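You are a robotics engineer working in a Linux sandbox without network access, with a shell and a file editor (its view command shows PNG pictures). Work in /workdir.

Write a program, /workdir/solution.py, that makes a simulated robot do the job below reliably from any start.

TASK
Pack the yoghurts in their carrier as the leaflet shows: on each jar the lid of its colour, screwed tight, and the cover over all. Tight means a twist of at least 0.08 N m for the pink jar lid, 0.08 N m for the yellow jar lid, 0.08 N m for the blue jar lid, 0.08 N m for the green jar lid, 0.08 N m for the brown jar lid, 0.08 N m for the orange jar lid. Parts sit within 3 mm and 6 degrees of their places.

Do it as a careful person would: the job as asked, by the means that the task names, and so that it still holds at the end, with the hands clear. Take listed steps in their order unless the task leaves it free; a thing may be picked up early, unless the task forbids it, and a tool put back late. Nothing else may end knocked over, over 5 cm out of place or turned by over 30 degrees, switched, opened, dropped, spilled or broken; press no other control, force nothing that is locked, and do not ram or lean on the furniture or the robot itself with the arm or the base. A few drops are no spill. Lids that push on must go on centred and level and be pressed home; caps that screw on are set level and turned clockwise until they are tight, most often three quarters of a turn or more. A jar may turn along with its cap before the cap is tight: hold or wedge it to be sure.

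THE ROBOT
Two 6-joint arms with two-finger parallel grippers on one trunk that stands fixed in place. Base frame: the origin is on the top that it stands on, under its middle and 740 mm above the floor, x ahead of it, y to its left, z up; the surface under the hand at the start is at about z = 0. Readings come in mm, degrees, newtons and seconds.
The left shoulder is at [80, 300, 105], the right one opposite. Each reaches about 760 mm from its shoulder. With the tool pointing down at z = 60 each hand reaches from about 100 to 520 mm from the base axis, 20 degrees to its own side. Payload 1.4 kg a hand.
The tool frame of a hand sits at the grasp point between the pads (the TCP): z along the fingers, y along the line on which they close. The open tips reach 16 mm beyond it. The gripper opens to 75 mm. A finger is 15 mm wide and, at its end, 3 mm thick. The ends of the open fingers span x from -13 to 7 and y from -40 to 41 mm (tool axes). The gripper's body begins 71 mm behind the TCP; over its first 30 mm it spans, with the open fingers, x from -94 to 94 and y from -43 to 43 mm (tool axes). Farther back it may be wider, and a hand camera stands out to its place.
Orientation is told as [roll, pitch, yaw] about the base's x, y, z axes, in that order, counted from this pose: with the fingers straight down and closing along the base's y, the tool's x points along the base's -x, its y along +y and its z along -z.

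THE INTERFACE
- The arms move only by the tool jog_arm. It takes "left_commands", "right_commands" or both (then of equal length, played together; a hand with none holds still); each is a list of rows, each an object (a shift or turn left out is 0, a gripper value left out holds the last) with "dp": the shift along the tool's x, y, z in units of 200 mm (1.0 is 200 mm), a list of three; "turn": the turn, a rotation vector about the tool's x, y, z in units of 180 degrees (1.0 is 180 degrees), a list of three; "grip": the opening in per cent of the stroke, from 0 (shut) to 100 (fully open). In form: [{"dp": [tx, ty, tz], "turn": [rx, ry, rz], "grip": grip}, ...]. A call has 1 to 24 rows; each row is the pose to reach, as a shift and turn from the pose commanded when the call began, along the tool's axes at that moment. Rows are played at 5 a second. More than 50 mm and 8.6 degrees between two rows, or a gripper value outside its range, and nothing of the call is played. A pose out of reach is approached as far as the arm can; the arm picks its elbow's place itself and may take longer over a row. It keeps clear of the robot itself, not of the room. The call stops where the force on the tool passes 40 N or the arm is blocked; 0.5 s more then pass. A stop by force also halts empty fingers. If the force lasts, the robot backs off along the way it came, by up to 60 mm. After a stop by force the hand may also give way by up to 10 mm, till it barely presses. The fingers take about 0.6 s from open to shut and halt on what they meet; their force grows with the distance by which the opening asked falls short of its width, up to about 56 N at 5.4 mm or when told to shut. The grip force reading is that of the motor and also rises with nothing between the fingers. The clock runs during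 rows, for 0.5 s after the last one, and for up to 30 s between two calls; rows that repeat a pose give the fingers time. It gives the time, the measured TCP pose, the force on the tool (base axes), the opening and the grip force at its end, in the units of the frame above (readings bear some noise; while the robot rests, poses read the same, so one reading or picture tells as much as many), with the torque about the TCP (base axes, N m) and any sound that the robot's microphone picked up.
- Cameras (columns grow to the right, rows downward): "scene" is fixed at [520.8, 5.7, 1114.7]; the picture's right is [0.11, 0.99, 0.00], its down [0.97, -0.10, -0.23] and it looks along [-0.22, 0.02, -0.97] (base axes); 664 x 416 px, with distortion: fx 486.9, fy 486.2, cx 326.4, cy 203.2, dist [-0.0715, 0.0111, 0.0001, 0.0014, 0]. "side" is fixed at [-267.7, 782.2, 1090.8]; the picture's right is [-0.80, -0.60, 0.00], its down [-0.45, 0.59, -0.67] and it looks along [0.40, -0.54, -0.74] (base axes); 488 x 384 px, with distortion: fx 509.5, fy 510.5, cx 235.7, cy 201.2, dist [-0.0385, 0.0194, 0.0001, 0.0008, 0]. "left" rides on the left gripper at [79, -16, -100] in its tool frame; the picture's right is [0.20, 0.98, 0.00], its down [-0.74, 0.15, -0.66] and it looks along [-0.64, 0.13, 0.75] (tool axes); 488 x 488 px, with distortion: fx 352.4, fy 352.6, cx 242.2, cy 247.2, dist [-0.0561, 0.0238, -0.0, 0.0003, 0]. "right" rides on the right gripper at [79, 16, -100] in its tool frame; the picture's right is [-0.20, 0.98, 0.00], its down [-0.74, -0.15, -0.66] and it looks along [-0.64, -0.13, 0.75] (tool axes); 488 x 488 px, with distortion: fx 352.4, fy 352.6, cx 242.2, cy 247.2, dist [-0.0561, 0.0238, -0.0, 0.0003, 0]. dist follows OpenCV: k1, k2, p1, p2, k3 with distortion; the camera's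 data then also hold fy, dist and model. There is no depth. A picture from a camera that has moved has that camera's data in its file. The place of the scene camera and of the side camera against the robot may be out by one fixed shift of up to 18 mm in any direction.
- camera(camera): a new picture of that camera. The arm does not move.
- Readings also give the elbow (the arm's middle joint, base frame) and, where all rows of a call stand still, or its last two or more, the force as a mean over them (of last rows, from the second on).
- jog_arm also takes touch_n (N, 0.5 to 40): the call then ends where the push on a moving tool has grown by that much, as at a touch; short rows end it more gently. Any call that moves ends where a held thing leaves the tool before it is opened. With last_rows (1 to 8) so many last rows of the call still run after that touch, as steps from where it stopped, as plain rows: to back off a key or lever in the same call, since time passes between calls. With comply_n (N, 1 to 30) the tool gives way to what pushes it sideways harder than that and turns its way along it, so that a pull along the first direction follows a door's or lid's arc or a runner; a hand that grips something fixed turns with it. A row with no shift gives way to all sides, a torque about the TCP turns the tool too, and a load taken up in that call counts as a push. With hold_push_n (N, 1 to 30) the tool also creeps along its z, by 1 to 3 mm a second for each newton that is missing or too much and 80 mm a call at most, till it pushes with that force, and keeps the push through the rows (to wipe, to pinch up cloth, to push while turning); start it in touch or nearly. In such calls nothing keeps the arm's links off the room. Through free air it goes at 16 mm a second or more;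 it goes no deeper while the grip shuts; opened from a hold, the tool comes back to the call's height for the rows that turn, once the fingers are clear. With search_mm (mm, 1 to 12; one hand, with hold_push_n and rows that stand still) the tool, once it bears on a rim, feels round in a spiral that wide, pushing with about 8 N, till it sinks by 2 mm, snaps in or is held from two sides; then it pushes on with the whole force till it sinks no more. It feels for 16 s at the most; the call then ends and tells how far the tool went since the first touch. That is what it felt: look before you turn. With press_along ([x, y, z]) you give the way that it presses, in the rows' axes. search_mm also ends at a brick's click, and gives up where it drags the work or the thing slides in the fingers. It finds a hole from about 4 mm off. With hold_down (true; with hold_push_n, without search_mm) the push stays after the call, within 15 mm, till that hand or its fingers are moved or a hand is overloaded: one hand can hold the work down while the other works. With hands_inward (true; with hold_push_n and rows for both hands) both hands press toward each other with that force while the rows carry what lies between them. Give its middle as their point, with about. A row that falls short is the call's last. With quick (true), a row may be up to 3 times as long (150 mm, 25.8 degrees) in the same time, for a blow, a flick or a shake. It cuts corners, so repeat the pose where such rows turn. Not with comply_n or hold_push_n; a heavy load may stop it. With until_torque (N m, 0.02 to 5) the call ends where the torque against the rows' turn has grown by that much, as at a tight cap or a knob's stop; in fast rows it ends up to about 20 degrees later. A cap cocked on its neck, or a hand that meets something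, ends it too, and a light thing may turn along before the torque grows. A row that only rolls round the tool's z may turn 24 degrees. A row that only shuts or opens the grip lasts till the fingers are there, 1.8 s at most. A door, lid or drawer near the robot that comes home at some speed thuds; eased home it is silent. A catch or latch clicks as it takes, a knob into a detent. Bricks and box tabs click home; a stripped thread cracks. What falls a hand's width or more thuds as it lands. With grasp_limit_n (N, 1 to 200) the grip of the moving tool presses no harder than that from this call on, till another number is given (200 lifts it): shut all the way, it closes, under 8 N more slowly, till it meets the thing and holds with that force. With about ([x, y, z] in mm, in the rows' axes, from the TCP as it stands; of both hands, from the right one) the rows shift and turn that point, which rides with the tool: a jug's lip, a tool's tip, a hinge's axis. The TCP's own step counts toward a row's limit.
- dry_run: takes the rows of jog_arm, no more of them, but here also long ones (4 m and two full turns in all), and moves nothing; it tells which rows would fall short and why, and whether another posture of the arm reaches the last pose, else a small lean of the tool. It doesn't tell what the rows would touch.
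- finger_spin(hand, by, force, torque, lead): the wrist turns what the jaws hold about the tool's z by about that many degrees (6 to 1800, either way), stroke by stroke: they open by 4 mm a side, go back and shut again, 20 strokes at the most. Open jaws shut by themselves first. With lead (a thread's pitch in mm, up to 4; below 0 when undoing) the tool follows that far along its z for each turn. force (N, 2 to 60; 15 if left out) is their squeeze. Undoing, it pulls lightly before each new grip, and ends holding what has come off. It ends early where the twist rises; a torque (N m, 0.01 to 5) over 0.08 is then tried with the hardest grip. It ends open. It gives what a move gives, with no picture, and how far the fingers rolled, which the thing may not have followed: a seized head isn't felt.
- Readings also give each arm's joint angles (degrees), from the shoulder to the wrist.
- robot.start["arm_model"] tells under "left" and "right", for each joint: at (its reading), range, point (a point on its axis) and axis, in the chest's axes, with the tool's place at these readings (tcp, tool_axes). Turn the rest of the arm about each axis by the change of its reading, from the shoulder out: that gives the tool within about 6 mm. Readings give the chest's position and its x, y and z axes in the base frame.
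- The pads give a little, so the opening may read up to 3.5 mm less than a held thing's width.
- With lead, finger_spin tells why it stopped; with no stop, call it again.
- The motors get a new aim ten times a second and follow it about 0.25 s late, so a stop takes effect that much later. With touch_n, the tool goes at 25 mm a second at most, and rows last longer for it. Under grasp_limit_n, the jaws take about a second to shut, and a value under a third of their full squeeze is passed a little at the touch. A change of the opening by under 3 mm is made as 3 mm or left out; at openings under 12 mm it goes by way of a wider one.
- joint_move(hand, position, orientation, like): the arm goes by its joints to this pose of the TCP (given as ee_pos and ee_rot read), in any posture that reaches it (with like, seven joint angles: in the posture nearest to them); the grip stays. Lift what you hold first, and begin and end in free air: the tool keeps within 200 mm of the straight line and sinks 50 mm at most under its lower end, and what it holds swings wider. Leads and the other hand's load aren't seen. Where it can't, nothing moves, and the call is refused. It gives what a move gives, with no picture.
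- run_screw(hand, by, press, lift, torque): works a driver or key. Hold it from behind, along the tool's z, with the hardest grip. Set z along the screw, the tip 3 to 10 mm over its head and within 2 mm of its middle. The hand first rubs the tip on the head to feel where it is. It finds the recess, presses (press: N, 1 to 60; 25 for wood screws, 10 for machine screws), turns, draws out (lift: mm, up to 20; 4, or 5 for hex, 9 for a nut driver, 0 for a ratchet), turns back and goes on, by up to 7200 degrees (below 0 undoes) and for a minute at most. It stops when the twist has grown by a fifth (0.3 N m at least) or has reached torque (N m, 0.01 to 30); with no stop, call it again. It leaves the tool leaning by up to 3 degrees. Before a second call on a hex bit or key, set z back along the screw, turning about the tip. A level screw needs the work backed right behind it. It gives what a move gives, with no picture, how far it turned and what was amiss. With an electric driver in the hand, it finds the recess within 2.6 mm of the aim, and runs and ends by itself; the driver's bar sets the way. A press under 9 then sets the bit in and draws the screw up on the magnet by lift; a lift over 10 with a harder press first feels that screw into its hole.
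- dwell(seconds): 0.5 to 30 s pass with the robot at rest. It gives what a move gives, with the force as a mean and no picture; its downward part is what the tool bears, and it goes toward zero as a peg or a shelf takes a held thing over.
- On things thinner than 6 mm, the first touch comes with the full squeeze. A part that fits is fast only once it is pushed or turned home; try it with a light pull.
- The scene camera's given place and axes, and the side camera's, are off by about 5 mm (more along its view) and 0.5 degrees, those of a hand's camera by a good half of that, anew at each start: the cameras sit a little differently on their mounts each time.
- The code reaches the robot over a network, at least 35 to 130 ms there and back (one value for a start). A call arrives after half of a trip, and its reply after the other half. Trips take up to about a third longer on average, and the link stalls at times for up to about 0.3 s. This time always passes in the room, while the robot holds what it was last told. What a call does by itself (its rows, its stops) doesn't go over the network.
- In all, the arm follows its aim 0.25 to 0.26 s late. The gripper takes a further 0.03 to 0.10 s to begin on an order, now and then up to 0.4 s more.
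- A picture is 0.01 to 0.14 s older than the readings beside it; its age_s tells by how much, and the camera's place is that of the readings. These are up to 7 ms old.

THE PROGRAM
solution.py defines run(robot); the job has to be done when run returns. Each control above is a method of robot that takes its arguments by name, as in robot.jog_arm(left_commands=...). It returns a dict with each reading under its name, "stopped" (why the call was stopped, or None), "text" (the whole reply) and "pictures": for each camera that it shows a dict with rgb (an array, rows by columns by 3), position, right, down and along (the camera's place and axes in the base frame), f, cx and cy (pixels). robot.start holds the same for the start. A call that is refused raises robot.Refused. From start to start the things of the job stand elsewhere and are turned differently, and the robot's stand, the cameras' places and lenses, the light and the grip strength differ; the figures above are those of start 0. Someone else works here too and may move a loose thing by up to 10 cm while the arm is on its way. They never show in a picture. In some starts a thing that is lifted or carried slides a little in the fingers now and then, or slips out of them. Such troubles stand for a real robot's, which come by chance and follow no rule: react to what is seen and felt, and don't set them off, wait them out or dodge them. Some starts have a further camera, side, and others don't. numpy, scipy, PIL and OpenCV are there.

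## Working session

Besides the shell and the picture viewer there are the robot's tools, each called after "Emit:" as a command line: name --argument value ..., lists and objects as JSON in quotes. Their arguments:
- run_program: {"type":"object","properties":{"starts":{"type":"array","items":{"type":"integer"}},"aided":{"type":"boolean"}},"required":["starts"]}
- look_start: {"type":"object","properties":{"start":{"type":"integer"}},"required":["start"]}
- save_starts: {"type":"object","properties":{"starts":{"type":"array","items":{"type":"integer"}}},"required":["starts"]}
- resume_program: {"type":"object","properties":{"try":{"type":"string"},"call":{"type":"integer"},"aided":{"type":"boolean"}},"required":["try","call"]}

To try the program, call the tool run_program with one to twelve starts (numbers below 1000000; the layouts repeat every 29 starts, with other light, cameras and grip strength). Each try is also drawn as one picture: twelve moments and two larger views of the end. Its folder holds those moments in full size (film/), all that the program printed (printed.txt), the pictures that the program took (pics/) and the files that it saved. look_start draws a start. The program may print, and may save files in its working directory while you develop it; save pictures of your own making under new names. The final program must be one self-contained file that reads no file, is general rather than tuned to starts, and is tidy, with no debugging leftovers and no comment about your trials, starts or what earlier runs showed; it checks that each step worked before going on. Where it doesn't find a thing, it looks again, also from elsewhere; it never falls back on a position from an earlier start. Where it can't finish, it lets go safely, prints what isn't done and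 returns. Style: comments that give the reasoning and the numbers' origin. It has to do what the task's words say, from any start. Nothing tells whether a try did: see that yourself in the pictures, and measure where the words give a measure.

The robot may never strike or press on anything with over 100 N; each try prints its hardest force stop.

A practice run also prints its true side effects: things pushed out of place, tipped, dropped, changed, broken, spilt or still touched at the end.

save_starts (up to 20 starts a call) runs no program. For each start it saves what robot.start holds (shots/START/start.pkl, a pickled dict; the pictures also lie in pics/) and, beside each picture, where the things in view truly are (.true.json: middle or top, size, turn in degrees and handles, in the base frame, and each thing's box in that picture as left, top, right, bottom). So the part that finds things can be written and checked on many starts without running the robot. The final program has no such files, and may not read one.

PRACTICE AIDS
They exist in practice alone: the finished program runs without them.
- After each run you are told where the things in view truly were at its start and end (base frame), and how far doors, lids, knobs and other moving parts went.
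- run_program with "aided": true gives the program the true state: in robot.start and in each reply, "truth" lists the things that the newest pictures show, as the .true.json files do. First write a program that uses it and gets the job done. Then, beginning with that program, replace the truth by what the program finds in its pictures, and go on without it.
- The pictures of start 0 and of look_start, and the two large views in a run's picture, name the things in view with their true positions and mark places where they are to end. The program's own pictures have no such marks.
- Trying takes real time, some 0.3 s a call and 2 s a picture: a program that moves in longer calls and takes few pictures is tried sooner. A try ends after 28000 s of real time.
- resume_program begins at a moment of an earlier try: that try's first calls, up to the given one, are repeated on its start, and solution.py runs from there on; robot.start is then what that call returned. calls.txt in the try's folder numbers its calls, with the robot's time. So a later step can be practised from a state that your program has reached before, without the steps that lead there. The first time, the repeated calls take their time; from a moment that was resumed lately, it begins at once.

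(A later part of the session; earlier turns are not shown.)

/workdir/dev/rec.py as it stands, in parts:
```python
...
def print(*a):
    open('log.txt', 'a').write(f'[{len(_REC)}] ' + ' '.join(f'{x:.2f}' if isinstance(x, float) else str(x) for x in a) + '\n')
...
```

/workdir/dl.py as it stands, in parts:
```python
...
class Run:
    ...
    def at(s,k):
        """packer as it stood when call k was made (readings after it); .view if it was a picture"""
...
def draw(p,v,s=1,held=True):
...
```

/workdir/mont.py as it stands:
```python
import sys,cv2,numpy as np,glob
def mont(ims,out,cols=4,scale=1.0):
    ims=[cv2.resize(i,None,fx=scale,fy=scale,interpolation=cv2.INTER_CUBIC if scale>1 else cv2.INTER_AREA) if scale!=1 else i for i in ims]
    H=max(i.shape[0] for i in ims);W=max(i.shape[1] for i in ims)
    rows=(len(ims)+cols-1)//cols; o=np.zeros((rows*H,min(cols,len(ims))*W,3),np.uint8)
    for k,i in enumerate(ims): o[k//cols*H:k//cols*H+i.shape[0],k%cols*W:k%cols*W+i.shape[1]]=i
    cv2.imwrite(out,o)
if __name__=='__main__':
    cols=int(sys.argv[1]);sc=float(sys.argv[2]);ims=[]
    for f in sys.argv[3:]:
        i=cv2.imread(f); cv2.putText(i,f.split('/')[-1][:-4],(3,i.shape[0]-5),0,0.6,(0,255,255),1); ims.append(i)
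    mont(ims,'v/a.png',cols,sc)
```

```bash
cd /workdir; cat src/75_track.py src/55_table.py; cat dl.py; cat dev/rec.py
```

```text
# ---------------------------------------------------------------- knowing where the things are

class Tracker(Observer):
    """Finds the things, and checks in every picture that they are still where they were."""

    def in_the_way(self, arm, *but):
        """Prisms round the things that may hide something, a little lean so that they spare their own edges."""
        prisms = [prism for thing in self.room.things if thing.at is not None and thing not in but
                  for prism in thing.prisms(less=2.5)]
        return prisms + (arm.held.prisms(arm.tool @ arm.grip) if arm.held and arm.held not in but else [])

    def survey(self):
        self.wake()
        views = self.calibrate_on_carrier()
        for view in self.sweep(self.table_cells(), earlier=list(views)):
            views.append(view)
            self.note_carrier(view, search=False)
        self.recalibrate(views)
        self.sightings.clear()
        self.room.board = see_board(views)
        self.room.leaflets, self.room.wall = see_fixtures(views, self.room.board)
        self.find([thing for thing in self.room.things if thing.at is None], views)

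    def resting(self, thing, at):
        """A prior for a thing that seems to stand flat, or None. Only on the board's rim is a slight tilt real."""
        floor, to_rim = (value[0] for value in self.room.floor_under(at[None, :3, 3]))
        height = floor + {'jar': JAR_HALF[2], 'lid': LID_HALF, 'cover': COVER_HALF[2]}[thing.kind]
        if tilt(at) > (14 if to_rim > 36 else 8) or at[2, 3] > height + 14:
            return None
        spread = 2.5 if to_rim > 6 else 12
        return lambda poses: np.c_[np.degrees(poses[:, :2, 2]), (poses[:, 2, 3] - height) / spread]

    def track(self, thing, views):
        """Updates a loose thing's pose, if the last of these views shows it about where it was."""
        prisms = self.in_the_way(views[-1].arm, thing)
        at, share = refit(thing, thing.at, views, self.resting(thing, thing.at), prisms)
        if share > .45:
            thing.at, thing.doubted = thing.alike(at, thing.at), False
        return share > .45

    def track_carrier(self, view, search=False):
        """Updates the carrier's pose. What is packed hides its edges, but has edges of its own."""
        packed = [thing for thing in self.room.things if thing.seat is not None]

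        def outline(at, view):
            parts = [edges for thing in packed for edges in moved_edges(outline_of(thing), at, thing.seat, view)]
            for edges in parts:
                edges.weight *= .5
            return carrier_outline(at, view) + parts

        at = see_carrier(view, self.carrier.at, self.in_the_way(view.arm, self.carrier), search, outline)
        if at is not None:
            self.carrier.at, self.carrier.doubted = at, False
            for thing in packed:
                thing.at = at @ thing.seat
        return at is not None

    def track_held(self, view):
        """Updates the pose of the held thing in the hand, where it may have slid. The pads keep it between them."""
        arm, into_tool = view.arm, inv(view.tool)
        across = np.round(arm.grip[1, :3]) if arm.held.kind != 'lid' else unit(arm.grip[1, :3] * (1, 1, 0))

        def between_pads(poses):
            now = into_tool @ poses
            return np.c_[now[:, 1, 3] / 1.5, np.degrees(now[:, 1, :3] - across) / 1.5,
                         (now[:, :3, 3] - arm.grip[:3, 3]) / 4, np.degrees(now[:, :3, 2] - arm.grip[:3, 2]) / 4]

        for reaches in (3, 2, 1.5, 1, 1), (12, 9, 6, 4, 3, 2, 1, 1):
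            at, share = refit(arm.held, view.tool @ arm.grip, [view], between_pads, reaches=reaches)
            if share > .5:
                arm.grip = arm.held.alike(into_tool @ at, arm.grip)
                return True
        return False

    def notice(self, view):
        """Doubts the things that should show plainly in this view and don't. Each is doubted a few times only."""
        for thing in self.room.things if self.room.board is not None else ():
            if thing.at is None or thing.seat is not None or thing.doubted or thing.doubts > 2:
                continue
            if norm(thing.at[:3, 3] - view.at[:3, 3]) > 400:
                continue
            prisms = self.in_the_way(view.arm, thing)
            if thing.kind in LOOPS:
                at, loop = loop_pose(thing, thing.at), LOOPS[thing.kind]
                shown, coloured = loop.overlap(at, view, thing.colour)
                gone = shown > 450 and coloured < .2 * shown and not hidden(view, carry(at, loop.ring[::4]), prisms).any()
            else:
                outline = cover_outline if thing is self.cover else carrier_outline
                on_steps, seen = snap(thing.at, [view], outline, (5, 3, 1.5), level_prior(2), prisms)[1][0]
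                gone = seen > (50 if thing is self.cover else 120) and on_steps < .4 * seen
            if gone:
                thing.doubted, thing.doubts = True, thing.doubts + 1

    def look_closely(self, place, thing, unlike=(), arm=None):
        """A view of a thing at a place, from a side unlike the given camera positions, by this arm if it can."""
        large = thing.kind not in LOOPS
        points = place + np.r_[np.zeros((1, 3)), sunflower(12) * (110 if large else 42)]
        axis = UP if thing.at is None else thing.at[:3, 2]
        options = []
        for candidate in self.free_arms():
            q, cost = self.viewpoints(candidate, [place], (260, 310, 360) if large else (180, 215, 250, 300, 360))
            if len(q):
                shows, way = self.in_sight(candidate, q, points, [thing])
                cost += 10 * (1 - shows.mean(1)) + (norm(way[:, 0]) / (260 if large else 170)) ** 2
                cost += 4 * crowding(np.sin(np.radians(angle_between(way[:, 0], axis))), .7)
                cost += sum(3 * crowding(angle_between(way[:, 0], camera - place), 45) for camera in unlike)
                options.append((candidate, q, cost + (norm(q - candidate.q) / 200) ** 2 + 2 * (candidate is not arm)))
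        for option in sorted(options, key=lambda option: option[2].min()):
            view = self.look_from(*option)
            if view:
                return [view]
        return []

    def look_twice(self, place, thing, arm=None):
        views = self.look_closely(place, thing, arm=arm)
        return views + self.look_closely(place, thing, [view.at[:3, 3] for view in views], arm)

    def accept(self, thing, worth, at, views):
        if worth > .35:
            thing.at = at
            self.track(thing, views if thing is self.cover else best_views(views, at[:3, 3], thing.colour))
            thing.doubted = worth < .5
        return worth > .35

    def identify(self, things, views):
        """Finds these things in the views. Places that have a missing colour but no clear shape get a closer look."""
        if self.cover in things:
            self.accept(self.cover, *see_cover(views, self.room, self.carrier.at), views[-1:])
        unclear = []
        for colour in POCKETS:
            pair = self.lids[colour], self.jars[colour]

            def missing():
                return [thing for thing in pair if thing in things and thing.at is None]

            def known():
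                return [thing for thing in pair if thing.at is not None]

            for place in colour_places(views, colour, self.room, known) if missing() else ():
                worth, at, thing = max(((*find_pot(thing, place, views), thing) for thing in missing()),
                                       key=lambda fit: fit[0])
                if not self.accept(thing, worth, at, views):
                    unclear.append((place, pair))
                if not missing():
                    break
        for place, pair in unclear:
            missing = [thing for thing in pair if thing in things and thing.at is None]
            close = self.look_twice(place, missing[0]) if missing else []
            known = [thing for thing in pair if thing.at is not None]
            for place in colour_places(close, pair[0].colour, self.room, lambda: known):
                worth, at, thing = max(((*find_pot(thing, place, close), thing) for thing in missing),
                                       key=lambda fit: fit[0])
                if self.accept(thing, worth, at, close):
                    break

    def find(self, things, views=(), near=None):
        """Looks for things: in the given views, near a place, and then all over the table, twice."""
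        for thing in things:
            thing.at, thing.doubted = None, False
        cells = self.table_cells()
        areas = [cells, cells] if near is None else [cells[norm((cells - near)[:, :2]) < 150], cells, cells]
        views = list(views)
        while True:
            if views:
                self.identify([thing for thing in things if thing.at is None], views)
            if not areas or all(thing.at is not None for thing in things):
                return
            views = list(self.sweep(areas.pop(0), 2.))

    def find_carrier_again(self):
        tried = []
        for way in 0, 0, 100, 100, 100:
            place = self.carrier.at[:3, 3] + way * rot(2, 120 * len(tried))[:, 0]
            for view in self.look_closely(place, self.carrier, tried):
                if self.track_carrier(view, search=True):
                    return
                tried.append(view.at[:3, 3])
        raise Trouble('the carrier was not found again')

    def locate(self, thing, arm=None, unlike=()):
        """Makes sure of a loose thing's pose by looking at it anew, and gives the views that show it."""
        for _ in range(2):
            if thing.at is None:
                self.find([thing])
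            if thing.at is None:
                break
            before = thing.at
            views = self.look_closely(before[:3, 3], thing, unlike, arm)
            sure = views and not thing.doubted and (thing.kind != 'jar' or tilt(before) < 30)
            if sure and self.track(thing, views) and norm(untwist(inv(before) @ thing.at)) < 9:
                return views
            views += self.look_closely(before[:3, 3], thing, [view.at[:3, 3] for view in views], arm)
            if views:
                fit = fit_cover(before, views) if thing is self.cover else find_pot(thing, before[:3, 3], views)
                if self.accept(thing, *fit, views):
                    thing.doubted = False
                    return views
            self.find([thing], views, before[:3, 3])
        raise Trouble(f'the {thing.name} was not found')

    def review(self):
        """Looks after the things that are in doubt."""
        for thing in self.room.things:
            if thing.doubted and thing is self.carrier:
                self.find_carrier_again()
            elif thing.doubted and thing.at is not None:
                self.locate(thing)


# ---------------------------------------------------------------- seeing the board, the leaflets, the wall and the cover

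class Mosaic:
    """A level grid over the table, on which all views are laid over each other."""

    def __init__(self, z, cell):
        self.corner, self.cell = np.array([60., -600.]), cell
        x, y = np.meshgrid(np.arange(60, 720, cell), np.arange(-600, 600, cell), indexing='ij')
        self.points = np.stack([x, y, np.full_like(x, z)], -1)

    def layers(self, views, image):
        """For each view its image on the grid, NaN where it shows nothing."""
        layers = []
        for view in views:
            pixels = view.project(self.points)
            shows = (sample(view.free, pixels) > .9) & (norm(self.points - view.at[:3, 3]) < 560)
            layers.append(np.where(shows, sample(image(view), pixels), np.nan))
        return np.array(layers, np.float32)

    def read(self, values, points):
        return sample(values, (points[..., 1::-1] - self.corner[::-1]) / self.cell)


def quantile(layers, share):
    """The quantile of the layers that show each cell."""
    count = np.isfinite(layers).sum(0)
    return np.take_along_axis(np.sort(layers, 0), (np.maximum(count - 1, 0) * share + .5).astype(int)[None], 0)[0]


def see_board(views):
    """Cork and table have one colour, but the board's rim is a line on which all views agree."""
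    mosaic = Mosaic(2 * BOARD_HALF[2], 2.5)
    layers = mosaic.layers(views, lambda view: view.lightness)
    wood = (quantile(mosaic.layers(views, lambda view: view.blueness), .5) < -.2).astype(np.uint8)
    wood = cv2.erode(wood, np.ones((5, 5)))     # the leaflets' feet are such lines too, but white on one side
    slopes = [wood * np.nan_to_num(np.minimum(abs(quantile(np.gradient(layers, axis=k), .5)), .15)) for k in (1, 2)]
    offsets, fits = np.arange(-130, 131.), []
    for yaw in np.arange(-10, 10.1, .5):
        frame, score, middle = shift(370, 0, BOARD_HALF[2]) @ turn(2, yaw), 0, np.zeros(3)
        for k in 0, 1:
            points = np.zeros((2, len(offsets), 100, 3))
            points[..., k] = (offsets + [[-BOARD_HALF[k]], [BOARD_HALF[k]]])[..., None]
            points[..., 1 - k] = np.linspace(-.9, .9, 100) * BOARD_HALF[1 - k]
            lines = np.sqrt(mosaic.read(slopes[k], carry(frame, points)).mean(2)).sum(0)        # both rims must show
            score, middle[k] = score + lines.max(), offsets[lines.argmax()]
        fits.append((score, frame @ shift(*middle)))
    return max(fits, key=lambda fit: fit[0])[1]


def see_fixtures(views, board):
    """The feet of the two leaflets and of the wall: lines beyond the board at which the wood ends."""
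    mosaic = Mosaic(0, 2.5)
    blueness = np.clip(quantile(mosaic.layers(views, lambda view: view.blueness), .3), -.35, -.1)

    def foot(start, outward, half, most_yaw):
        gone, yaw = combinations(np.arange(0, 170, 2), np.arange(-most_yaw, most_yaw + .1))
        frames = pose(rot(2, yaw), start + gone[:, None] * outward)
        line = np.outer(np.linspace(-half, half, 60), np.cross(UP, outward))
        steps = sum(np.sign(d) * mosaic.read(blueness, carry(frames, line + d * outward)) for d in (-15, -4, 4, 15))
        return frames[np.argmax(np.nan_to_num(steps).mean(1))]

    x, y = board[:2, 3]
    ahead, right = np.array([1., 0, 0]), np.array([0., -1, 0])
    return ([foot(np.array([x + BOARD_HALF[0], y + side, 0]), ahead, 190, 6) for side in (-220, 220)],
            foot(np.array([x, y - BOARD_HALF[1], 0]), right, 200, 3))


def box_silhouette(box, at, view, spacing):
    """Points on the edges of a box that bound it in the view, their directions, and the way to its middle."""
    camera, parts = carry(inv(at @ box.at), view.at[None, :3, 3])[0], []
    for axis, first, second in itertools.product(range(3), (-1, 1), (-1, 1)):
        i, j = (axis + 1) % 3, (axis + 2) % 3
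        if (first * camera[i] > box.half[i]) != (second * camera[j] > box.half[j]):
            points = np.zeros((max(int(2 * box.half[axis] / spacing), 2), 3))
            points[:, axis] = np.linspace(3 - box.half[axis], box.half[axis] - 3, len(points))
            points[:, i], points[:, j] = first * box.half[i], second * box.half[j]
            parts.append((carry(box.at, points), np.tile(np.eye(3)[axis], (len(points), 1)), -unit(points)))
    return map(np.concatenate, zip(*parts))


def cover_outline(at, view):
    """The cover is a clear blue box with a white bar on top."""
    creamy = view.cached('creamy', lambda: view.lightness - 2 * view.blueness)
    return [Edges(*box_silhouette(COVER_BODY, at, view, 7), view.blueness, .03),
            Edges(*box_silhouette(COVER_BAR, at, view, 4), creamy, .06, .7)]


def level_prior(degrees):
    return lambda poses: np.degrees(poses[:, :2, 2]) / degrees


def fit_cover(guess, views, reaches=(10, 7, 4, 2.5, 1.5), prisms=()):
    """The share of the cover's outline that is there, and its pose."""
    at, support = snap(guess, views, cover_outline, reaches, level_prior(1.5), prisms)
    on_steps, seen = support.sum(0)
    return on_steps / (seen + 15), at


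def see_cover(views, room, carrier):
    """At the level of its top the cover is bluish in every view, and what lies round it is not."""
    mosaic = Mosaic(78, 5.)
    blue = (np.clip(quantile(mosaic.layers(views, lambda view: view.blueness), .25), -.3, 0) + .15) / .15
    blue[Prism(carrier, CARRIER_HALF + (0, 0, 60)).distance(mosaic.points) < 0] = -.5
    below = mosaic.points.reshape(-1, 3) * (1, 1, 0)
    blue[Prism(room.board, BOARD_HALF + (40, 30, 20)).distance(below).reshape(blue.shape) > 0] = 0      # floor, wall
    blue = np.nan_to_num(blue)
    grid = np.stack(np.meshgrid(*[np.arange(-34, 35) * mosaic.cell] * 2, indexing='ij'), -1)
    guesses = []
    for yaw in range(-180, 0, 4):
        outside = (abs(grid @ rot(2, yaw)[:2, :2]) - COVER_HALF[:2]).max(-1)
        match = cv2.filter2D(blue, -1, np.select([outside < -25, outside < 0, outside < 20], [.4, 1, -1.], 0),
                             borderType=cv2.BORDER_CONSTANT)
        guesses.append((match.max(), yaw, below[match.argmax()]))
    fits, tried = [], []
    for _, yaw, middle in sorted(guesses, key=lambda guess: -guess[0]):
        if len(tried) < 8 and all(abs(wrap(yaw - other, 180)) > 10 for other in tried):
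            tried.append(yaw)
            guess = shift(*middle[:2], 2 * BOARD_HALF[2] + COVER_HALF[2]) @ turn(2, yaw)
            shown = [sample(view.free, view.project(carry(guess, TOP_RIM[0]))).mean() * sharpness(view, middle)
                     for view in views]
            fits.append(fit_cover(guess, [views[k] for k in np.argsort(shown)[-5:]], (16, 10, 7, 4, 2.5, 1.5)))
    return max(fits, key=lambda fit: fit[0])
"""offline loader"""
import glob,pickle,sys,time,os
for _f in sorted(glob.glob('/workdir/src/*.py')): exec(compile(open(_f).read(),_f,'exec'))
from mont import mont
np.set_printoptions(precision=2,suppress=True,linewidth=220)
class FakeRobot:
    Refused=Exception
    def __init__(s,start): s.start=start
class Run:
    def __init__(s,d):
        s.dir=d if '/' in d else glob.glob('/workdir/runs/'+d)[0]; s.rec=pickle.load(open(s.dir+'/rec.pkl','rb'))
    def at(s,k):
        """packer as it stood when call k was made (readings after it); .view if it was a picture"""
        p=Packer(FakeRobot(s.rec[0]['reply'])); p.truth={}
        for e in s.rec[:k+1]:
            if 'reply' in e:
                p.link.readings.update(e['reply'])
                for t in e['reply'].get('truth') or []: p.truth[t['name']]=t
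        st=s.rec[k]['state']; p.by={t.name:t for t in p.room.things}
        for a in p.arms:
            a.__dict__.update(st['arms'][a.name]); a.held=a.held and p.by[a.held]
        for n,v in st['things'].items(): t=p.by[n]; t.at,t.seat,t.doubted,t.doubts=v
        p.room.board,p.room.wall,p.room.leaflets=st['room']
        p.view=s.view(k,p); return p
    def view(s,k,p):
        for c,q in s.rec[k].get('pics',{}).items():
            for a in p.arms:
                if a.name==c:
                    w=[e['reply'][c+'_gripper_width'] for e in s.rec[:k+1] if c+'_gripper_width' in e.get('reply',{})][-1]
                    v=View(a,dict(q,rgb=cv2.imdecode(q['rgb'],1)),[x for o in p.arms for x in (o.trunk(o.q) if o is a else o.prisms(o.q))]); v.opening=w; v.k=k; return v
    def shots(s,tag=''): return [k for k,e in enumerate(s.rec) if e['control']=='camera' and tag in e.get('tag','')]
def bgr(v): return np.ascontiguousarray(v.rgb[...,::-1])
def dots(im,uv,c=(0,0,255),s=1,r=1):
    for p in np.reshape(uv,(-1,2)):
        if np.isfinite(p).all() and abs(p).max()<5000: cv2.circle(im,tuple(int(x) for x in np.round(((p+.5)*s-.5)*16)),int(16*r),c,-1,cv2.LINE_AA,4)
    return im
def big(im,s): return cv2.resize(im,None,fx=s,fy=s,interpolation=cv2.INTER_CUBIC)
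def draw(p,v,s=1,held=True):
    im=big(bgr(v),s)
    for t in p.room.things:
        at=t.at
        for a in p.arms:
            if a.held is t and held: at=a.tool@a.grip
        if at is None: continue
        for e in (carrier_outline if t.kind=='carrier' else outline_of(t))(at,v):
            if len(e.points): dots(im,v.project(carry(at,e.points)),(0,0,255) if t.kind!='carrier' else (255,0,0),s,.8)
    cv2.putText(im,str(v.k),(3,18),0,.6,(0,255,255),2); return im


# ---- practice hooks
import builtins, pickle, time, traceback, os, functools, resource
np.set_printoptions(precision=1, suppress=True, linewidth=220)
_REC, _T0, _P = [], time.time(), [None]
def print(*a):
    open('log.txt', 'a').write(f'[{len(_REC)}] ' + ' '.join(f'{x:.2f}' if isinstance(x, float) else str(x) for x in a) + '\n')
def _state():
    p = _P[0]
    return dict(arms={a.name: dict(offsets=a.offsets, mount=a.mount, base=a.base, white=a.white, aim=a.aim, aim_known=a.aim_known, first_q=a.first_q, grip=a.grip, held=a.held and a.held.name) for a in p.arms},
                things={t.name: (t.at, t.seat, t.doubted, t.doubts) for t in p.room.things}, room=(p.room.board, p.room.wall, p.room.leaflets))
_call = Link.call
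def _rec_call(self, control, **kw):
    t0 = time.time(); st = _state()
    try: reply = _call(self, control, **kw)
    except Trouble as e:
        _REC.append(dict(control=control, kw=kw, refused=str(e), state=st)); raise
    d = {k: v for k, v in reply.items() if k not in ('pictures', 'arm_model')}
    pics = {c: dict(p, rgb=cv2.imencode('.png', p['rgb'])[1]) for c, p in (reply.get('pictures') or {}).items()}
    _REC.append(dict(control=control, kw=kw, reply=d, pics=pics, real=time.time() - t0, tag=getattr(self, 'tag', ''), state=st))
    for t in reply.get('truth') or []: self.truth[t['name']] = t
    for l in reply.get('text', '').split('\n'):
        if any(w in l for w in ('leant', 'out of reach', 'sound', 'heard', 'thud', 'crack')): print('!!', l[:200])
    if reply.get('stopped') and 'until_torque' not in kw: print('!! stopped', reply['stopped'])
    return reply
Link.call = _rec_call
_init = Observer.__init__
def _rec_init(self, robot):
    _init(self, robot); _P[0] = self; self.link.truth = {t['name']: t for t in robot.start.get('truth') or []}
    _REC.append(dict(control='start', kw={}, reply={k: v for k, v in robot.start.items() if k not in ('pictures', 'arm_model')},
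                     pics={c: dict(p, rgb=cv2.imencode('.png', p['rgb'])[1]) for c, p in (robot.start.get('pictures') or {}).items()}))
Observer.__init__ = _rec_init
def _dump(): pickle.dump(_REC, open('rec.pkl', 'wb'))
def _tn(t): return {'jar': f'{t.colour} yoghurt jar', 'lid': f'{t.colour} jar lid', 'cover': 'carrier cover', 'carrier': 'yoghurt carrier'}[t.kind]
def _err(t, at=None):
    at = t.at if at is None else at
    T = _P[0].link.truth.get(_tn(t))
    if at is None: return f'{t.name}: unknown'
    s = f'{t.name} {at[:3, 3].round()} tilt {tilt(at):.0f}'
    return s + (f" err {(at[:3, 3] - T['centre']).round()} truetilt {T['tilt']}" if T else '')
def _rel(t):
    T, C = (_P[0].link.truth.get(_tn(x)) for x in (t, _P[0].carrier))
    if not T or not C: return ''
    y = C['yaw'] + 180 * round((heading(_P[0].carrier.at) - C['yaw']) / 180)
    return f"true off seat {(np.array(T['centre']) - C['centre']) @ rot(2, y) - seat_of(t)[:3, 3]} yaw {wrap(T['yaw'] - C['yaw'], 90)} tilt {T['tilt']}"
def _trace(cls, name, before=None, after=None):
    f = getattr(cls, name, None)
    if f is None: return
    @functools.wraps(f)
    def g(self, *a, **k):
        link = _P[0].link; old = getattr(link, 'tag', ''); link.tag = old + '/' + name
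        if before: print(name, before(self, *a, **k))
        try: r = f(self, *a, **k)
        finally: link.tag = old
        if after:
            s = after(self, r, *a, **k)
            if s: print(name, '->', s)
        return r
    setattr(cls, name, g)
def _pitch(t, grasp): return f'pitch {np.degrees(np.arctan2(grasp[2, 0], -grasp[2, 2])):.0f} h {grasp[2, 3]:.0f}'
_trace(Packer, 'survey', after=lambda s, r: '\n   ' + '\n   '.join(_err(t) + (' doubted' if t.doubted else '') for t in s.room.things))
_trace(Packer, 'pack', lambda s, t: f'==== {t.name} real {time.time() - _T0:.0f} cpu {time.process_time():.0f} mem {resource.getrusage(0).ru_maxrss // 1000}', lambda s, r, t: (_dump(), f'{r} {_rel(t)}')[1])
_trace(Packer, 'find', lambda s, things, *a, **k: [t.name for t in things][:3])
_trace(Packer, 'locate', after=lambda s, r, t, *a, **k: f'{len(r)} views ' + _err(t))
_trace(Packer, 'take', lambda s, arm, t, g, v: f'{arm.name} {_pitch(t, g)}', lambda s, r, arm, t, g, v: f'w {arm.width} {_pitch(t, inv(arm.grip))} grip {arm.grip[:3, 3]} ' + _err(t, arm.tool @ arm.grip))
_trace(Packer, 'set_down', lambda s, arm, at: f'{at[:3, 3]} tilt {tilt(at):.0f}')
_trace(Packer, 'look_at_work', after=lambda s, r, arm: f'off seat {(inv(s.seat(arm.held)) @ arm.tool @ arm.grip)[:3, 3]} tilt {tilt(inv(s.seat(arm.held)) @ arm.tool @ arm.grip):.1f} grip {arm.grip[:3, 3]} {_pitch(0, inv(arm.grip))} | {_rel(arm.held)}')
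for _n in ('line_up', 'lower_jar', 'screw_lid', 'regrip_lid', 'calibrate_on_carrier', 'review', 'back_off', 'fetch', 'lower_cover'): _trace(Packer, _n)
_run = run
def run(robot):
    try: _run(robot)
    except BaseException: print(traceback.format_exc())
    print(f'END real {time.time() - _T0:.0f} cpu {time.process_time():.0f}'); _dump()
```

```bash
cd /workdir; sed -n 28,108p src/45_carrier.py; echo ------; cut -c1-170 runs/013_start6/log.txt | grep -v "^\[.*\] look_at_work" | head -230
```

```text
def carrier_guesses(view, count):
    """Poses at which the picture, flattened onto the level of the carrier's top, looks most like that top."""
    cell, half = 5., 28
    x, y = np.meshgrid(np.arange(40, 760, cell), np.arange(-520, 520, cell), indexing='ij')
    pixels = view.project(np.stack([x, y, np.full_like(x, CARRIER_Z + CARRIER_TOP[2])], -1))
    free = (sample(view.free, pixels) > .5).astype(np.float32)
    flat = sample(cv2.GaussianBlur(view.lightness, (0, 0), 2), pixels) * free
    grid = np.stack(np.meshgrid(*[np.arange(-half, half + 1) * cell] * 2, indexing='ij'), -1)
    guesses = []
    for yaw in np.arange(-160, 20, 6):
        u, v = np.moveaxis(abs(grid @ rot(2, yaw)[:2, :2]), -1, 0)
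        inside = ((u < 112) & (v < 76)).astype(np.float32)
        white = inside * ~((abs(wrap(u, 76)) < 25) & (abs(v - 40) < 25))
        area, bright, total, on_white, squares = (
            cv2.filter2D(image, -1, kernel, borderType=cv2.BORDER_CONSTANT) for image, kernel in
            ((free, inside), (free, white), (flat, inside), (flat, white), (flat * flat, inside)))
        area = np.maximum(area, 1)
        spread = np.maximum(squares - total ** 2 / area, 0) + .005 * area
        match = (on_white - total * bright / area) / np.sqrt(spread * np.maximum(bright - bright ** 2 / area, 1))
        match *= np.sqrt(area / inside.sum())
        peaks = np.argwhere((match == cv2.dilate(match, np.ones((9, 9)))) & (match > .25))
        guesses += [(match[i, j], x[i, j], y[i, j], yaw) for i, j in peaks]
    chosen = []
    for guess in sorted(guesses, reverse=True):
        if len(chosen) < count and all(np.hypot(guess[1] - c[1], guess[2] - c[2]) > 20 or
                                       abs(wrap(guess[3] - c[3], 180)) > 8 for c in chosen):
            chosen.append(guess)
    return [shift(x, y, CARRIER_Z) @ turn(2, yaw) for _, x, y, yaw in chosen]


def see_carrier(view, expected=None, prisms=(), search=True, outline=carrier_outline):
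    """The carrier's pose as this view shows it, or None."""
    def lying_flat(poses):
        return np.c_[np.degrees(poses[:, :2, 2]) / 3, (poses[:, 2, 3] - CARRIER_Z) / 8] * view.arm.mount.any()

    def fit(guess, reaches):
        at, support = snap(guess, [view], outline, reaches, lying_flat, prisms)
        on_steps, seen = support[0]
        plausible = tilt(at) < 12 and abs(at[2, 3] - CARRIER_Z) < 45 and on_steps > max(40, .65 * seen)
        return (3 * on_steps - 2 * seen, at) if plausible else (-np.inf, None)

    if expected is not None:
        at = fit(expected, (5, 3, 1.5, 1, 1))[1]
        if at is not None or not search:
            return at
    guesses = carrier_guesses(view, 8)
    if expected is not None:
        guesses += [expected @ shift(x, y) for x, y in zip(*combinations((-18, 0, 18), (-18, 0, 18)))]
        guesses = [at @ turn(2, 180 * np.round(heading(inv(at) @ expected) / 180)) for at in guesses]
    fits = [fit(guess, (16, 12, 8, 5, 3, 1.5, 1)) for guess in guesses]
    return max(fits, key=lambda f: f[0], default=(0, None))[1]


def white_of(sightings):
    """The log of the colour of the carrier's white top in these views."""
    strip = np.array([(x, 0, CARRIER_TOP[2]) for x in range(-100, 101, 10)])
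    colours = np.concatenate([sample(view.rgb, pixels)[sample(view.free, pixels) > .9]
                              for view, at in sightings for pixels in [view.pixels(carry(at, strip))]]) + 4.
    return np.median(np.log(colours / colours[:, 1:2]), 0)


def errors_of(arm, z):
    """An arm's joint offsets, camera mount and base for 15 numbers given in standard deviations.

    The spreads were measured: most of the error lies in the wrist, and whatever the offsets are, the tool's place
    reads about right in the posture in which the arm starts."""
    offsets = z[:6] * (.7, .6, .7, 3, 1.5, 2.2)
    mount = z[6:12] * (2.5, 2.5, 2.5, .3, .3, .3)
    moved = forward(arm.told_base, arm.first_q + offsets) - forward(arm.told_base, arm.first_q)
    return offsets, mount, arm.told_base - moved[:3, 3] + (-2.5, -1.5, 0) + 2 * z[12:]


def calibrate(arms, sightings):
    """Finds each arm's errors from views of the carrier, and gives the carrier's last pose.

    A sighting is a view with the carrier's pose in its camera's frame. All must put the carrier at one place, or at
    two if it was moved in between."""
    noise = np.array([.5, .5, .5, .15, .15, .15])
    seen = np.array([at for _, at in sightings])
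------
[70] find ['cover', 'pink jar', 'yellow jar']
[75] survey -> 
   carrier [342.  35.  30.] tilt 1 err [-5. -2.  0.] truetilt 0
   cover [392. 332.  56.] tilt 1 err [-4. -3. -0.] truetilt 0
   pink jar [180. 349.  53.] tilt 1 err [-5.  1.  3.] truetilt 0
   yellow jar [ 525. -197.   47.] tilt 0 err [-4. -2. -3.] truetilt 0
   blue jar [197.  81.  53.] tilt 1 err [-4. -2.  3.] truetilt 0
   green jar [ 440. -326.   47.] tilt 1 err [-5. -5. -3.] truetilt 0
   brown jar [187. 160.  52.] tilt 1 err [-4. -1.  2.] truetilt 0
   orange jar [477. -66.  48.] tilt 1 err [-5. -3. -2.] truetilt 0
   pink lid [ 551. -283.   12.] tilt 30 err [-4. -2. -6.] truetilt 28
   yellow lid [200. -66.  23.] tilt 0 err [-4. -2.  3.] truetilt 0
   blue lid [ 220. -371.   20.] tilt 24 err [-7. -3.  3.] truetilt 23
   green lid [ 346. -143.   21.] tilt 1 err [-4. -2.  1.] truetilt 0
   brown lid [ 342. -356.   18.] tilt 1 err [-6. -5. -2.] truetilt 0
   orange lid [ 174. -149.   19.] tilt 15 err [-5. -1.  5.] truetilt 16
[75] pack ==== pink jar real 195 cpu 28 mem 602
[78] locate -> 1 views pink jar [181. 348.  51.] tilt 1 err [-4.  0.  1.] truetilt 0
[78] take left pitch -15 h 16
[89] take -> w 49.8 pitch -15 h 14 grip [ 3.   0.2 14.2] pink jar [174. 354. 100.] tilt 2 err [-0. -2.  2.] truetilt 0
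[108] pack -> True true off seat [-0.4 -0.6  0.5] yaw 0.0 tilt 0
[108] pack ==== yellow jar real 300 cpu 31 mem 603
[111] locate -> 1 views yellow jar [ 525. -196.   47.] tilt 0 err [-4. -1. -3.] truetilt 0
[111] take right pitch -15 h 16
[121] take -> w 49.8 pitch -15 h 17 grip [ 5.5  0.  16.5] yellow jar [ 515. -204.   87.] tilt 2 err [-5. -4. -8.] truetilt 1
[123] a pose is out of the right arm's reach
[123] set_down [ 390.  -230.    49.5] tilt 0
[134] locate -> 2 views yellow jar [ 392. -225.   48.] tilt 0 err [-3. -3. -2.] truetilt 0
[134] take right pitch -45 h 16
[147] take -> w 49.8 pitch -45 h 14 grip [ 9.8  0.2 10.5] yellow jar [ 354. -227.   78.] tilt 4 err [-1. -0.  1.] truetilt 3
[176] pack -> True true off seat [-0.2  0.1  0.5] yaw -1.0 tilt 0
[176] pack ==== blue jar real 461 cpu 38 mem 605
[178] locate -> 1 views blue jar [194.  85.  51.] tilt 0 err [-7.  2.  1.] truetilt 0
[178] take right pitch -15 h 16
[188] take -> w 49.8 pitch 0 h 16 grip [-1.1  0.3 15.5] blue jar [196.  73.  93.] tilt 14 err [-1.  3.  2.] truetilt 2
[188] set_down [115.   45.   37.5] tilt 0
[200] locate -> 2 views blue jar [100.  50.  40.] tilt 0 err [-4.  1.  2.] truetilt 0
[200] take right pitch -45 h 16
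[211] take -> w 49.9 pitch -45 h 16 grip [11.4 -0.  10.9] blue jar [123.  36.  79.] tilt 2 err [-5. -1.  4.] truetilt 1
[240] pack -> True true off seat [0.  0.8 0.5] yaw 0.0 tilt 0
[240] pack ==== green jar real 647 cpu 44 mem 606
[242] locate -> 1 views green jar [ 439. -323.   50.] tilt 0 err [-6. -2. -0.] truetilt 0
[242] take right pitch -15 h 16
[253] take -> w 49.8 pitch -16 h 17 grip [ 0.9 -0.  17.3] green jar [ 430. -322.   89.] tilt 3 err [-1. -2. -4.] truetilt 2
[267] the carrier is not where it was
[279] the carrier is not where it was
[292] the carrier is not where it was
[295] set_down [115.   45.   37.5] tilt 0
[308] locate -> 1 views green jar [114.  40.  39.] tilt 1 err [-5. -4.  1.] truetilt 0
[308] take left pitch 0 h 16
[319] take -> w 49.9 pitch -0 h 14 grip [-0.6  0.5 13.6] green jar [118.  43.  90.] tilt 2 err [-2.  1.  4.] truetilt 0
[334] pack -> True true off seat [ 1.  -0.9  0.5] yaw 0.0 tilt 0
[334] pack ==== brown jar real 935 cpu 56 mem 609
[336] locate -> 1 views brown jar [189. 160.  50.] tilt 1 err [-2. -1. -0.] truetilt 0
[336] take left pitch -15 h 16
[346] take -> w 49.8 pitch -15 h 15 grip [ 4.3  0.3 14.2] brown jar [188. 171. 100.] tilt 2 err [-2. -2.  1.] truetilt 1
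[350] the carrier is not where it was
[358] locate -> 2 views green lid [ 346. -142.   19.] tilt 1 err [-4. -1. -1.] truetilt 0
[388] the brown jar is not down in its pocket
[393] locate -> 2 views green lid [ 346. -142.   19.] tilt 1 err [-4. -1. -1.] truetilt 0
[397] locate -> 2 views brown jar [305.  33.  53.] tilt 0 err [-2. -2. -3.] truetilt 0
[399] locate -> 1 views brown jar [307.  34.  53.] tilt 1 err [-0. -1. -3.] truetilt 0
[399] take right pitch -45 h 16
[411] take -> w 49.8 pitch -42 h 17 grip [11.1 -0.1 13.1] brown jar [300.   7.  88.] tilt 4 err [-1.  3. -0.] truetilt 4
[415] the carrier is not where it was
[449] pack -> True true off seat [ 0.2 -0.1  0.5] yaw -1.0 tilt 0
[449] pack ==== orange jar real 1276 cpu 72 mem 612
[451] locate -> 1 views orange jar [478. -65.  49.] tilt 0 err [-4. -2. -1.] truetilt 0
[451] take right pitch -45 h 16
[463] take -> w 49.9 pitch -45 h 13 grip [ 8.  -0.2 10.8] orange jar [465. -92.  79.] tilt 3 err [-0.  0. -2.] truetilt 2
[467] the carrier is not where it was
[476] the carrier is not where it was
[483] the carrier is not where it was
[487] set_down [ 340.  -255.    49.5] tilt 0
[499] locate -> 1 views orange jar [ 339. -256.   50.] tilt 1 err [-3. -4.  0.] truetilt 0
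[499] take right pitch 0 h 16
[510] take -> w 49.9 pitch -1 h 15 grip [-2.5 -0.1 15. ] orange jar [ 339. -253.   97.] tilt 2 err [-4. -1. -1.] truetilt 1
[514] the carrier is not where it was
[522] the carrier is not where it was
[528] the carrier is not where it was
[533] set_down [ 340.  -255.    49.5] tilt 0
[545] locate -> 1 views orange jar [ 340. -257.   50.] tilt 0 err [-4. -3. -0.] truetilt 0
[545] take right pitch 0 h 16
[556] take -> w 49.8 pitch -1 h 15 grip [-1.1  0.  15. ] orange jar [ 340. -256.   97.] tilt 2 err [-4. -1. -0.] truetilt 1
[571] pack -> True true off seat [ 0.3 -1.4  0.5] yaw 0.0 tilt 0
[571] pack ==== pink lid real 1620 cpu 96 mem 615
[573] locate -> 1 views pink lid [ 550. -285.   14.] tilt 29 err [-5. -4. -4.] truetilt 27
[573] take right pitch -40 h 11
[584] take -> w 47.5 pitch -38 h 9 grip [-1.4  0.1 12.5] pink lid [ 545. -285.   67.] tilt 28 err [-3.  0. -5.] truetilt 26
[586] the carrier is not where it was
[592] the carrier is not where it was
[598] the carrier is not where it was
[601] set_down [490.  -5.  20.] tilt 0
[614] locate -> 1 views pink lid [490. -10.  19.] tilt 0 err [-5. -4. -1.] truetilt 0
[614] take right pitch -30 h 12
[627] take -> w 47.7 pitch -28 h 10 grip [2.6 0.4 9.9] pink lid [473. -20.  65.] tilt 2 err [-5. -4. -1.] truetilt 0
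[629] the carrier is not where it was
[635] the carrier is not where it was
[641] the carrier is not where it was
[644] set_down [115.  95.   8.] tilt 0
[655] locate -> 1 views pink lid [113.  91.   9.] tilt 0 err [-7. -4.  1.] truetilt 0
[655] take left pitch -10 h 11
[665] take -> w 47.7 pitch -12 h 9 grip [3.  0.5 8.9] pink lid [114. 104.  63.] tilt 2 err [-2. -1.  4.] truetilt 1
[667] the carrier is not where it was
[675] the carrier is not where it was
[691] the carrier is not where it was
[695] set_down [190. 370.  20.] tilt 0
[705] locate -> 1 views pink lid [189. 369.  21.] tilt 0 err [-4. -1.  1.] truetilt 0
[705] take left pitch -10 h 11
[716] take -> w 47.7 pitch -9 h 12 grip [-0.1  0.5 11.7] pink lid [191. 364.  73.] tilt 2 err [-4. -1.  2.] truetilt 0
[719] the carrier is not where it was
[727] the carrier is not where it was
[734] the carrier is not where it was
[737] set_down [115.  95.   8.] tilt 0
[745] pack -> False true off seat [   2.1 -265.4  -80. ] yaw 22.0 tilt 0
[745] pack ==== yellow lid real 2333 cpu 129 mem 620
[747] locate -> 1 views yellow lid [200. -67.  23.] tilt 1 err [-4. -3.  3.] truetilt 0
[747] take left pitch -20 h 12
[757] take -> w 47.5 pitch -20 h 10 grip [ 0.7  0.3 10.6] yellow lid [193. -55.  71.] tilt 1 err [-2. -3.  4.] truetilt 1
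[759] the carrier is not where it was
[765] the carrier is not where it was
[771] the carrier is not where it was
[774] set_down [140.  20.   8.] tilt 0
[784] locate -> 1 views yellow lid [140.  18.   9.] tilt 0 err [-6. -4.  1.] truetilt 0
[784] take left pitch -20 h 12
[794] take -> w 47.5 pitch -21 h 9 grip [0.5 0.3 9.9] yellow lid [133.  33.  62.] tilt 3 err [-2. -1.  5.] truetilt 1
[796] the carrier is not where it was
[802] the carrier is not where it was
[810] the carrier is not where it was
[814] set_down [115. -30.   8.] tilt 0
[826] locate -> 1 views yellow lid [115. -31.  10.] tilt 0 err [-5. -5.  2.] truetilt 0
[826] take left pitch -20 h 12
[836] take -> w 47.7 pitch -21 h 10 grip [2.2 0.8 9.8] yellow lid [113. -14.  61.] tilt 2 err [-3. -3.  6.] truetilt 1
[838] the carrier is not where it was
[844] the carrier is not where it was
[852] the carrier is not where it was
[856] set_down [115. -30.   8.] tilt 0
[868] locate -> 1 views yellow lid [111. -28.  10.] tilt 1 err [-7. -3.  2.] truetilt 0
[868] take left pitch -30 h 12
[879] take -> w 47.8 pitch -30 h 11 grip [-0.   0.3 12.4] yellow lid [120.  -9.  56.] tilt 1 err [-4. -3.  4.] truetilt 1
[881] the carrier is not where it was
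[900]    height 4.81
[901]    turned 126.93 None 3.17 [0.04, 0.02, 0.08] [-1.6, -0.1, 1.0]
[906] the carrier is not where it was
[911] locate -> 1 views yellow lid [384.  41.  90.] tilt 0 err [-3.  1. -2.] truetilt 0
[911] take left pitch -30 h 12
[925] take -> w 47.7 pitch -27 h 9 grip [-0.7 -0.1 10.7] yellow lid [373.  61. 132.] tilt 3 err [-1. -1.  1.] truetilt 3
[927] the carrier is not where it was
[935] the carrier is not where it was
[935] pack -> False true off seat [-2.6 -5.7 34. ] yaw 21.0 tilt 11
[935] pack ==== blue lid real 3070 cpu 171 mem 625
[942] locate -> 1 views blue lid [ 221. -372.   19.] tilt 23 err [-6. -4.  2.] truetilt 23
[942] take right pitch -50 h 10
[946] the blue lid is not where it was
[951] locate -> 2 views blue lid [ 220. -371.   18.] tilt 23 err [-7. -3.  1.] truetilt 23
[953] locate -> 1 views blue lid [ 221. -371.   16.] tilt 17 err [-6. -3. -1.] truetilt 23
[953] take right pitch -40 h 11
[958] the way to the blue lid is not free
[961] locate -> 1 views blue lid [ 221. -372.   18.] tilt 23 err [-6. -4.  1.] truetilt 23
[961] take right pitch -50 h 10
[965] the blue lid is not where it was
[970] locate -> 2 views blue lid [ 220. -371.   18.] tilt 23 err [-7. -3.  1.] truetilt 23
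[972] locate -> 1 views blue lid [ 221. -371.   17.] tilt 20 err [-6. -3. -0.] truetilt 23
[972] take right pitch -40 h 11
[977] the way to the blue lid is not free
[980] locate -> 1 views blue lid [ 221. -371.   15.] tilt 21 err [-6. -3. -2.] truetilt 23
[980] take right pitch -50 h 10
[982] the blue lid is not where it was
[987] locate -> 2 views blue lid [ 220. -372.   17.] tilt 23 err [-7. -4.  0.] truetilt 23
[989] locate -> 1 views blue lid [ 222. -371.   16.] tilt 20 err [-5. -3. -1.] truetilt 23
[989] take right pitch -50 h 10
[993] the blue lid is not where it was
[998] locate -> 2 views blue lid [ 220. -371.   18.] tilt 23 err [-7. -3.  1.] truetilt 23
[1000] locate -> 1 views blue lid [ 222. -371.   17.] tilt 20 err [-5. -3. -0.] truetilt 23
[1000] take right pitch -40 h 11
[1005] the way to the blue lid is not free
[1008] locate -> 1 views blue lid [ 222. -372.   18.] tilt 23 err [-5. -4.  1.] truetilt 23
[1008] take right pitch -50 h 10
[1009] !! right hand out of reach, approached as far as the arm can: row 11 (row 11: the arm would meet the robot's body; short by 3.0 mm and 2.0 degrees)
[1009] the right arm was stopped: a row fell short
[1013] locate -> 1 views blue lid [ 221. -371.   19.] tilt 23 err [-6. -3.  2.] truetilt 23
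[1013] take right pitch -50 h 10
[1014] !! right hand out of reach, approached as far as the arm can: row 11 (row 11: the arm would meet the robot's body; short by 5.0 mm and 3.0 degrees)
[1014] the right arm was stopped: a row fell short
[1018] locate -> 1 views blue lid [ 221. -372.   18.] tilt 23 err [-6. -4.  1.] truetilt 23
[1018] take right pitch -50 h 10
[1022] the blue lid is not where it was
[1027] locate -> 2 views blue lid [ 220. -371.   18.] tilt 23 err [-7. -3.  1.] truetilt 23
[1029] locate -> 1 views blue lid [ 222. -371.   16.] tilt 22 err [-5. -3. -1.] truetilt 23
[1029] take right pitch -50 h 10
[1030] !! right hand out of reach, approached as far as the arm can: row 17 (row 17: the arm would meet the robot's body; short by 7.0 mm and 2.0 degrees)
[1030] the right arm was stopped: a row fell short
[1034] locate -> 1 views blue lid [ 221. -372.   18.] tilt 23 err [-6. -4.  1.] truetilt 23
[1034] take right pitch -50 h 10
[1038] the blue lid is not where it was
[1043] locate -> 2 views blue lid [ 220. -371.   18.] tilt 23 err [-7. -3.  1.] truetilt 23
[1045] locate -> 1 views blue lid [ 220. -371.   17.] tilt 21 err [-7. -3. -0.] truetilt 23
[1045] take right pitch -40 h 11
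[1056] take -> w 47.3 pitch -40 h 10 grip [ 0.3  0.  12.2] blue lid [ 215. -356.   66.] tilt 23 err [-3. -2.  2.] truetilt 23
[1059] the carrier is not where it was
[1059] the carrier was not found again
[1059] the carrier was not found again
[1059] the carrier was not found again
[1059] pack -> False true off seat [  7.2 -10.7  34. ] yaw -45.0 tilt 3
[1059] pack ==== green lid real 3497 cpu 199 mem 628
[1059] the carrier was not found again
[1059] the carrier was not found again
[1059] the carrier was not found again
[1059] the carrier was not found again
[1059] the carrier was not found again
[1059] the carrier was not found again
[1059] the carrier was not found again
[1059] the carrier was not found again
[1059] the carrier was not found again
[1059] the carrier was not found again
[1059] the carrier was not found again
[1059] the carrier was not found again
[1059] the carrier was not found again
[1059] the carrier was not found again
[1059] the carrier was not found again
[1059] the carrier was not found again
[1059] pack -> False true off seat [253.8  30.6 -68. ] yaw -7.0 tilt 0
[1059] pack ==== brown lid real 3497 cpu 200 mem 628
[1059] the carrier was not found again
[1059] the carrier was not found again
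[1059] the carrier was not found again
[1059] the carrier was not found again
[1059] the carrier was not found again
[1059] the carrier was not found again
[1059] the carrier was not found again
```

```bash
cd /workdir; cat mont.py; cat > a1.py <<'E'
from dl import *
import collections
for d in '013_start0','013_start6':
    R=Run(d); S=collections.defaultdict(list)
    for e in R.rec:
        if 'real' in e: S[e['control']].append(e['real'])
    print(d,{k:(len(v),round(np.mean(v),2),round(sum(v))) for k,v in S.items()})
    rows=[(len(e['kw'].get('left_commands',e['kw'].get('right_commands'))),e['real']) for e in R.rec if e['control']=='jog_arm' and 'real' in e]
    rows=np.array(rows); print(np.polyfit(rows[:,0],rows[:,1],1), rows[:,0].mean(), R.rec[-1]['reply']['time'])
    print(sum(len(e['pics'])>0 for e in R.rec if e['control']=='jog_arm' and 'pics' in e))
R=Run('013_start0')
ims=[]
for k in [317,323,384,429,464,728,769,807,949,1171,1314,1403]:
    p=R.at(k); ims.append(draw(p,p.view))
cv2.imwrite('m200.png',mont(ims,4))
E
python3 a1.py; ls -la --time-style=full-iso runs/013_start*/ | head -40
```

```text
import sys,cv2,numpy as np,glob
def mont(ims,out,cols=4,scale=1.0):
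    ims=[cv2.resize(i,None,fx=scale,fy=scale,interpolation=cv2.INTER_CUBIC if scale>1 else cv2.INTER_AREA) if scale!=1 else i for i in ims]
    H=max(i.shape[0] for i in ims);W=max(i.shape[1] for i in ims)
    rows=(len(ims)+cols-1)//cols; o=np.zeros((rows*H,min(cols,len(ims))*W,3),np.uint8)
    for k,i in enumerate(ims): o[k//cols*H:k//cols*H+i.shape[0],k%cols*W:k%cols*W+i.shape[1]]=i
    cv2.imwrite(out,o)
if __name__=='__main__':
    cols=int(sys.argv[1]);sc=float(sys.argv[2]);ims=[]
    for f in sys.argv[3:]:
        i=cv2.imread(f); cv2.putText(i,f.split('/')[-1][:-4],(3,i.shape[0]-5),0,0.6,(0,255,255),1); ims.append(i)
    mont(ims,'v/a.png',cols,sc)
013_start0 {'camera': (471, np.float64(0.89), 420), 'jog_arm': (1090, np.float64(3.63), 3954), 'joint_move': (11, np.float64(0.77), 8)}
[0.27 1.08] 9.492660550458716 3187.2
0
013_start6 {'camera': (320, np.float64(0.96), 308), 'jog_arm': (734, np.float64(4.07), 2988), 'joint_move': (5, np.float64(1.22), 6)}
[0.33 1.16] 8.903269754768392 2063.8
0
runs/013_start0/:
total 168228
drwxr-xr-x  4 agent agent      4096 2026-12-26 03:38:32.725386345 +0000 .
drwxr-xr-x 25 agent agent      4096 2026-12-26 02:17:26.401604886 +0000 ..
-rw-r--r--  1 agent agent     32495 1970-01-01 00:00:00.000000000 +0000 calls.txt
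drwxr-xr-x  2 agent agent      4096 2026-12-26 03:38:32.497386355 +0000 film
-rw-r--r--  1 agent agent   1506760 1970-01-01 00:00:00.000000000 +0000 film.png
-rw-r--r--  1 agent agent     28173 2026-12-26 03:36:07.693764615 +0000 log.txt
drwxr-xr-x  2 agent agent     36864 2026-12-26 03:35:48.395864004 +0000 pics
-rw-r--r--  1 agent agent         0 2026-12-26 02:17:26.665604874 +0000 printed.txt
-rw-r--r--  1 agent agent 170522692 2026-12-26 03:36:08.081392840 +0000 rec.pkl
-rw-r--r--  1 agent agent    112257 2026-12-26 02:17:26.348371601 +0000 solution.py

runs/013_start12/:
total 150788
drwxr-xr-x  4 agent agent      4096 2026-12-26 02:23:32.421588448 +0000 .
drwxr-xr-x 25 agent agent      4096 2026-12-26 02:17:26.401604886 +0000 ..
drwxr-xr-x  2 agent agent     69632 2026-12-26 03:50:20.653354552 +0000 .link
-rw-r--r--  1 agent agent     74475 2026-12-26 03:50:19.609180903 +0000 log.txt
drwxr-xr-x  2 agent agent     36864 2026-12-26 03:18:30.811080872 +0000 pics
-rw-r--r--  1 agent agent         0 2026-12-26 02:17:26.741275162 +0000 printed.txt
-rw-r--r--  1 agent agent 154086978 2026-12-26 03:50:19.925354585 +0000 rec.pkl
-rw-r--r--  1 agent agent    112257 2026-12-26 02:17:26.408665475 +0000 solution.py

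runs/013_start6/:
total 121420
drwxr-xr-x  4 agent agent      4096 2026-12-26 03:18:39.113439948 +0000 .
drwxr-xr-x 25 agent agent      4096 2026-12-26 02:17:26.401604886 +0000 ..
-rw-r--r--  1 agent agent     21289 1970-01-01 00:00:00.000000000 +0000 calls.txt
drwxr-xr-x  2 agent agent      4096 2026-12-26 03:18:38.829439961 +0000 film
-rw-r--r--  1 agent agent   1687156 1970-01-01 00:00:00.000000000 +0000 film.png
-rw-r--r--  1 agent agent     23031 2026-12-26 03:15:53.561447383 +0000 log.txt
drwxr-xr-x  2 agent agent     24576 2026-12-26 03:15:41.061447944 +0000 pics
-rw-r--r--  1 agent agent         0 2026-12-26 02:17:24.692271502 +0000 printed.txt
-rw-r--r--  1 agent agent 122437433 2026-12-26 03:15:53.853447370 +0000 rec.pkl
-rw-r--r--  1 agent agent    112257 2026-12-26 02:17:24.365604977 +0000 solution.pyTraceback (most recent call last):
  File "/workdir/a1.py", line 15, in <module>
    cv2.imwrite('m200.png',mont(ims,4))
                           ~~~~^^^^^^^
  File "/workdir/mont.py", line 7, in mont
    cv2.imwrite(out,o)
    ~~~~~~~~~~~^^^^^^^
cv2.error: OpenCV(4.12.0) :-1: error: (-5:Bad argument) in function 'imwrite'
> Overload resolution failed:
>  - Expected 'filename' to be a str or path-like object
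>  - Expected 'filename' to be a str or path-like object
```

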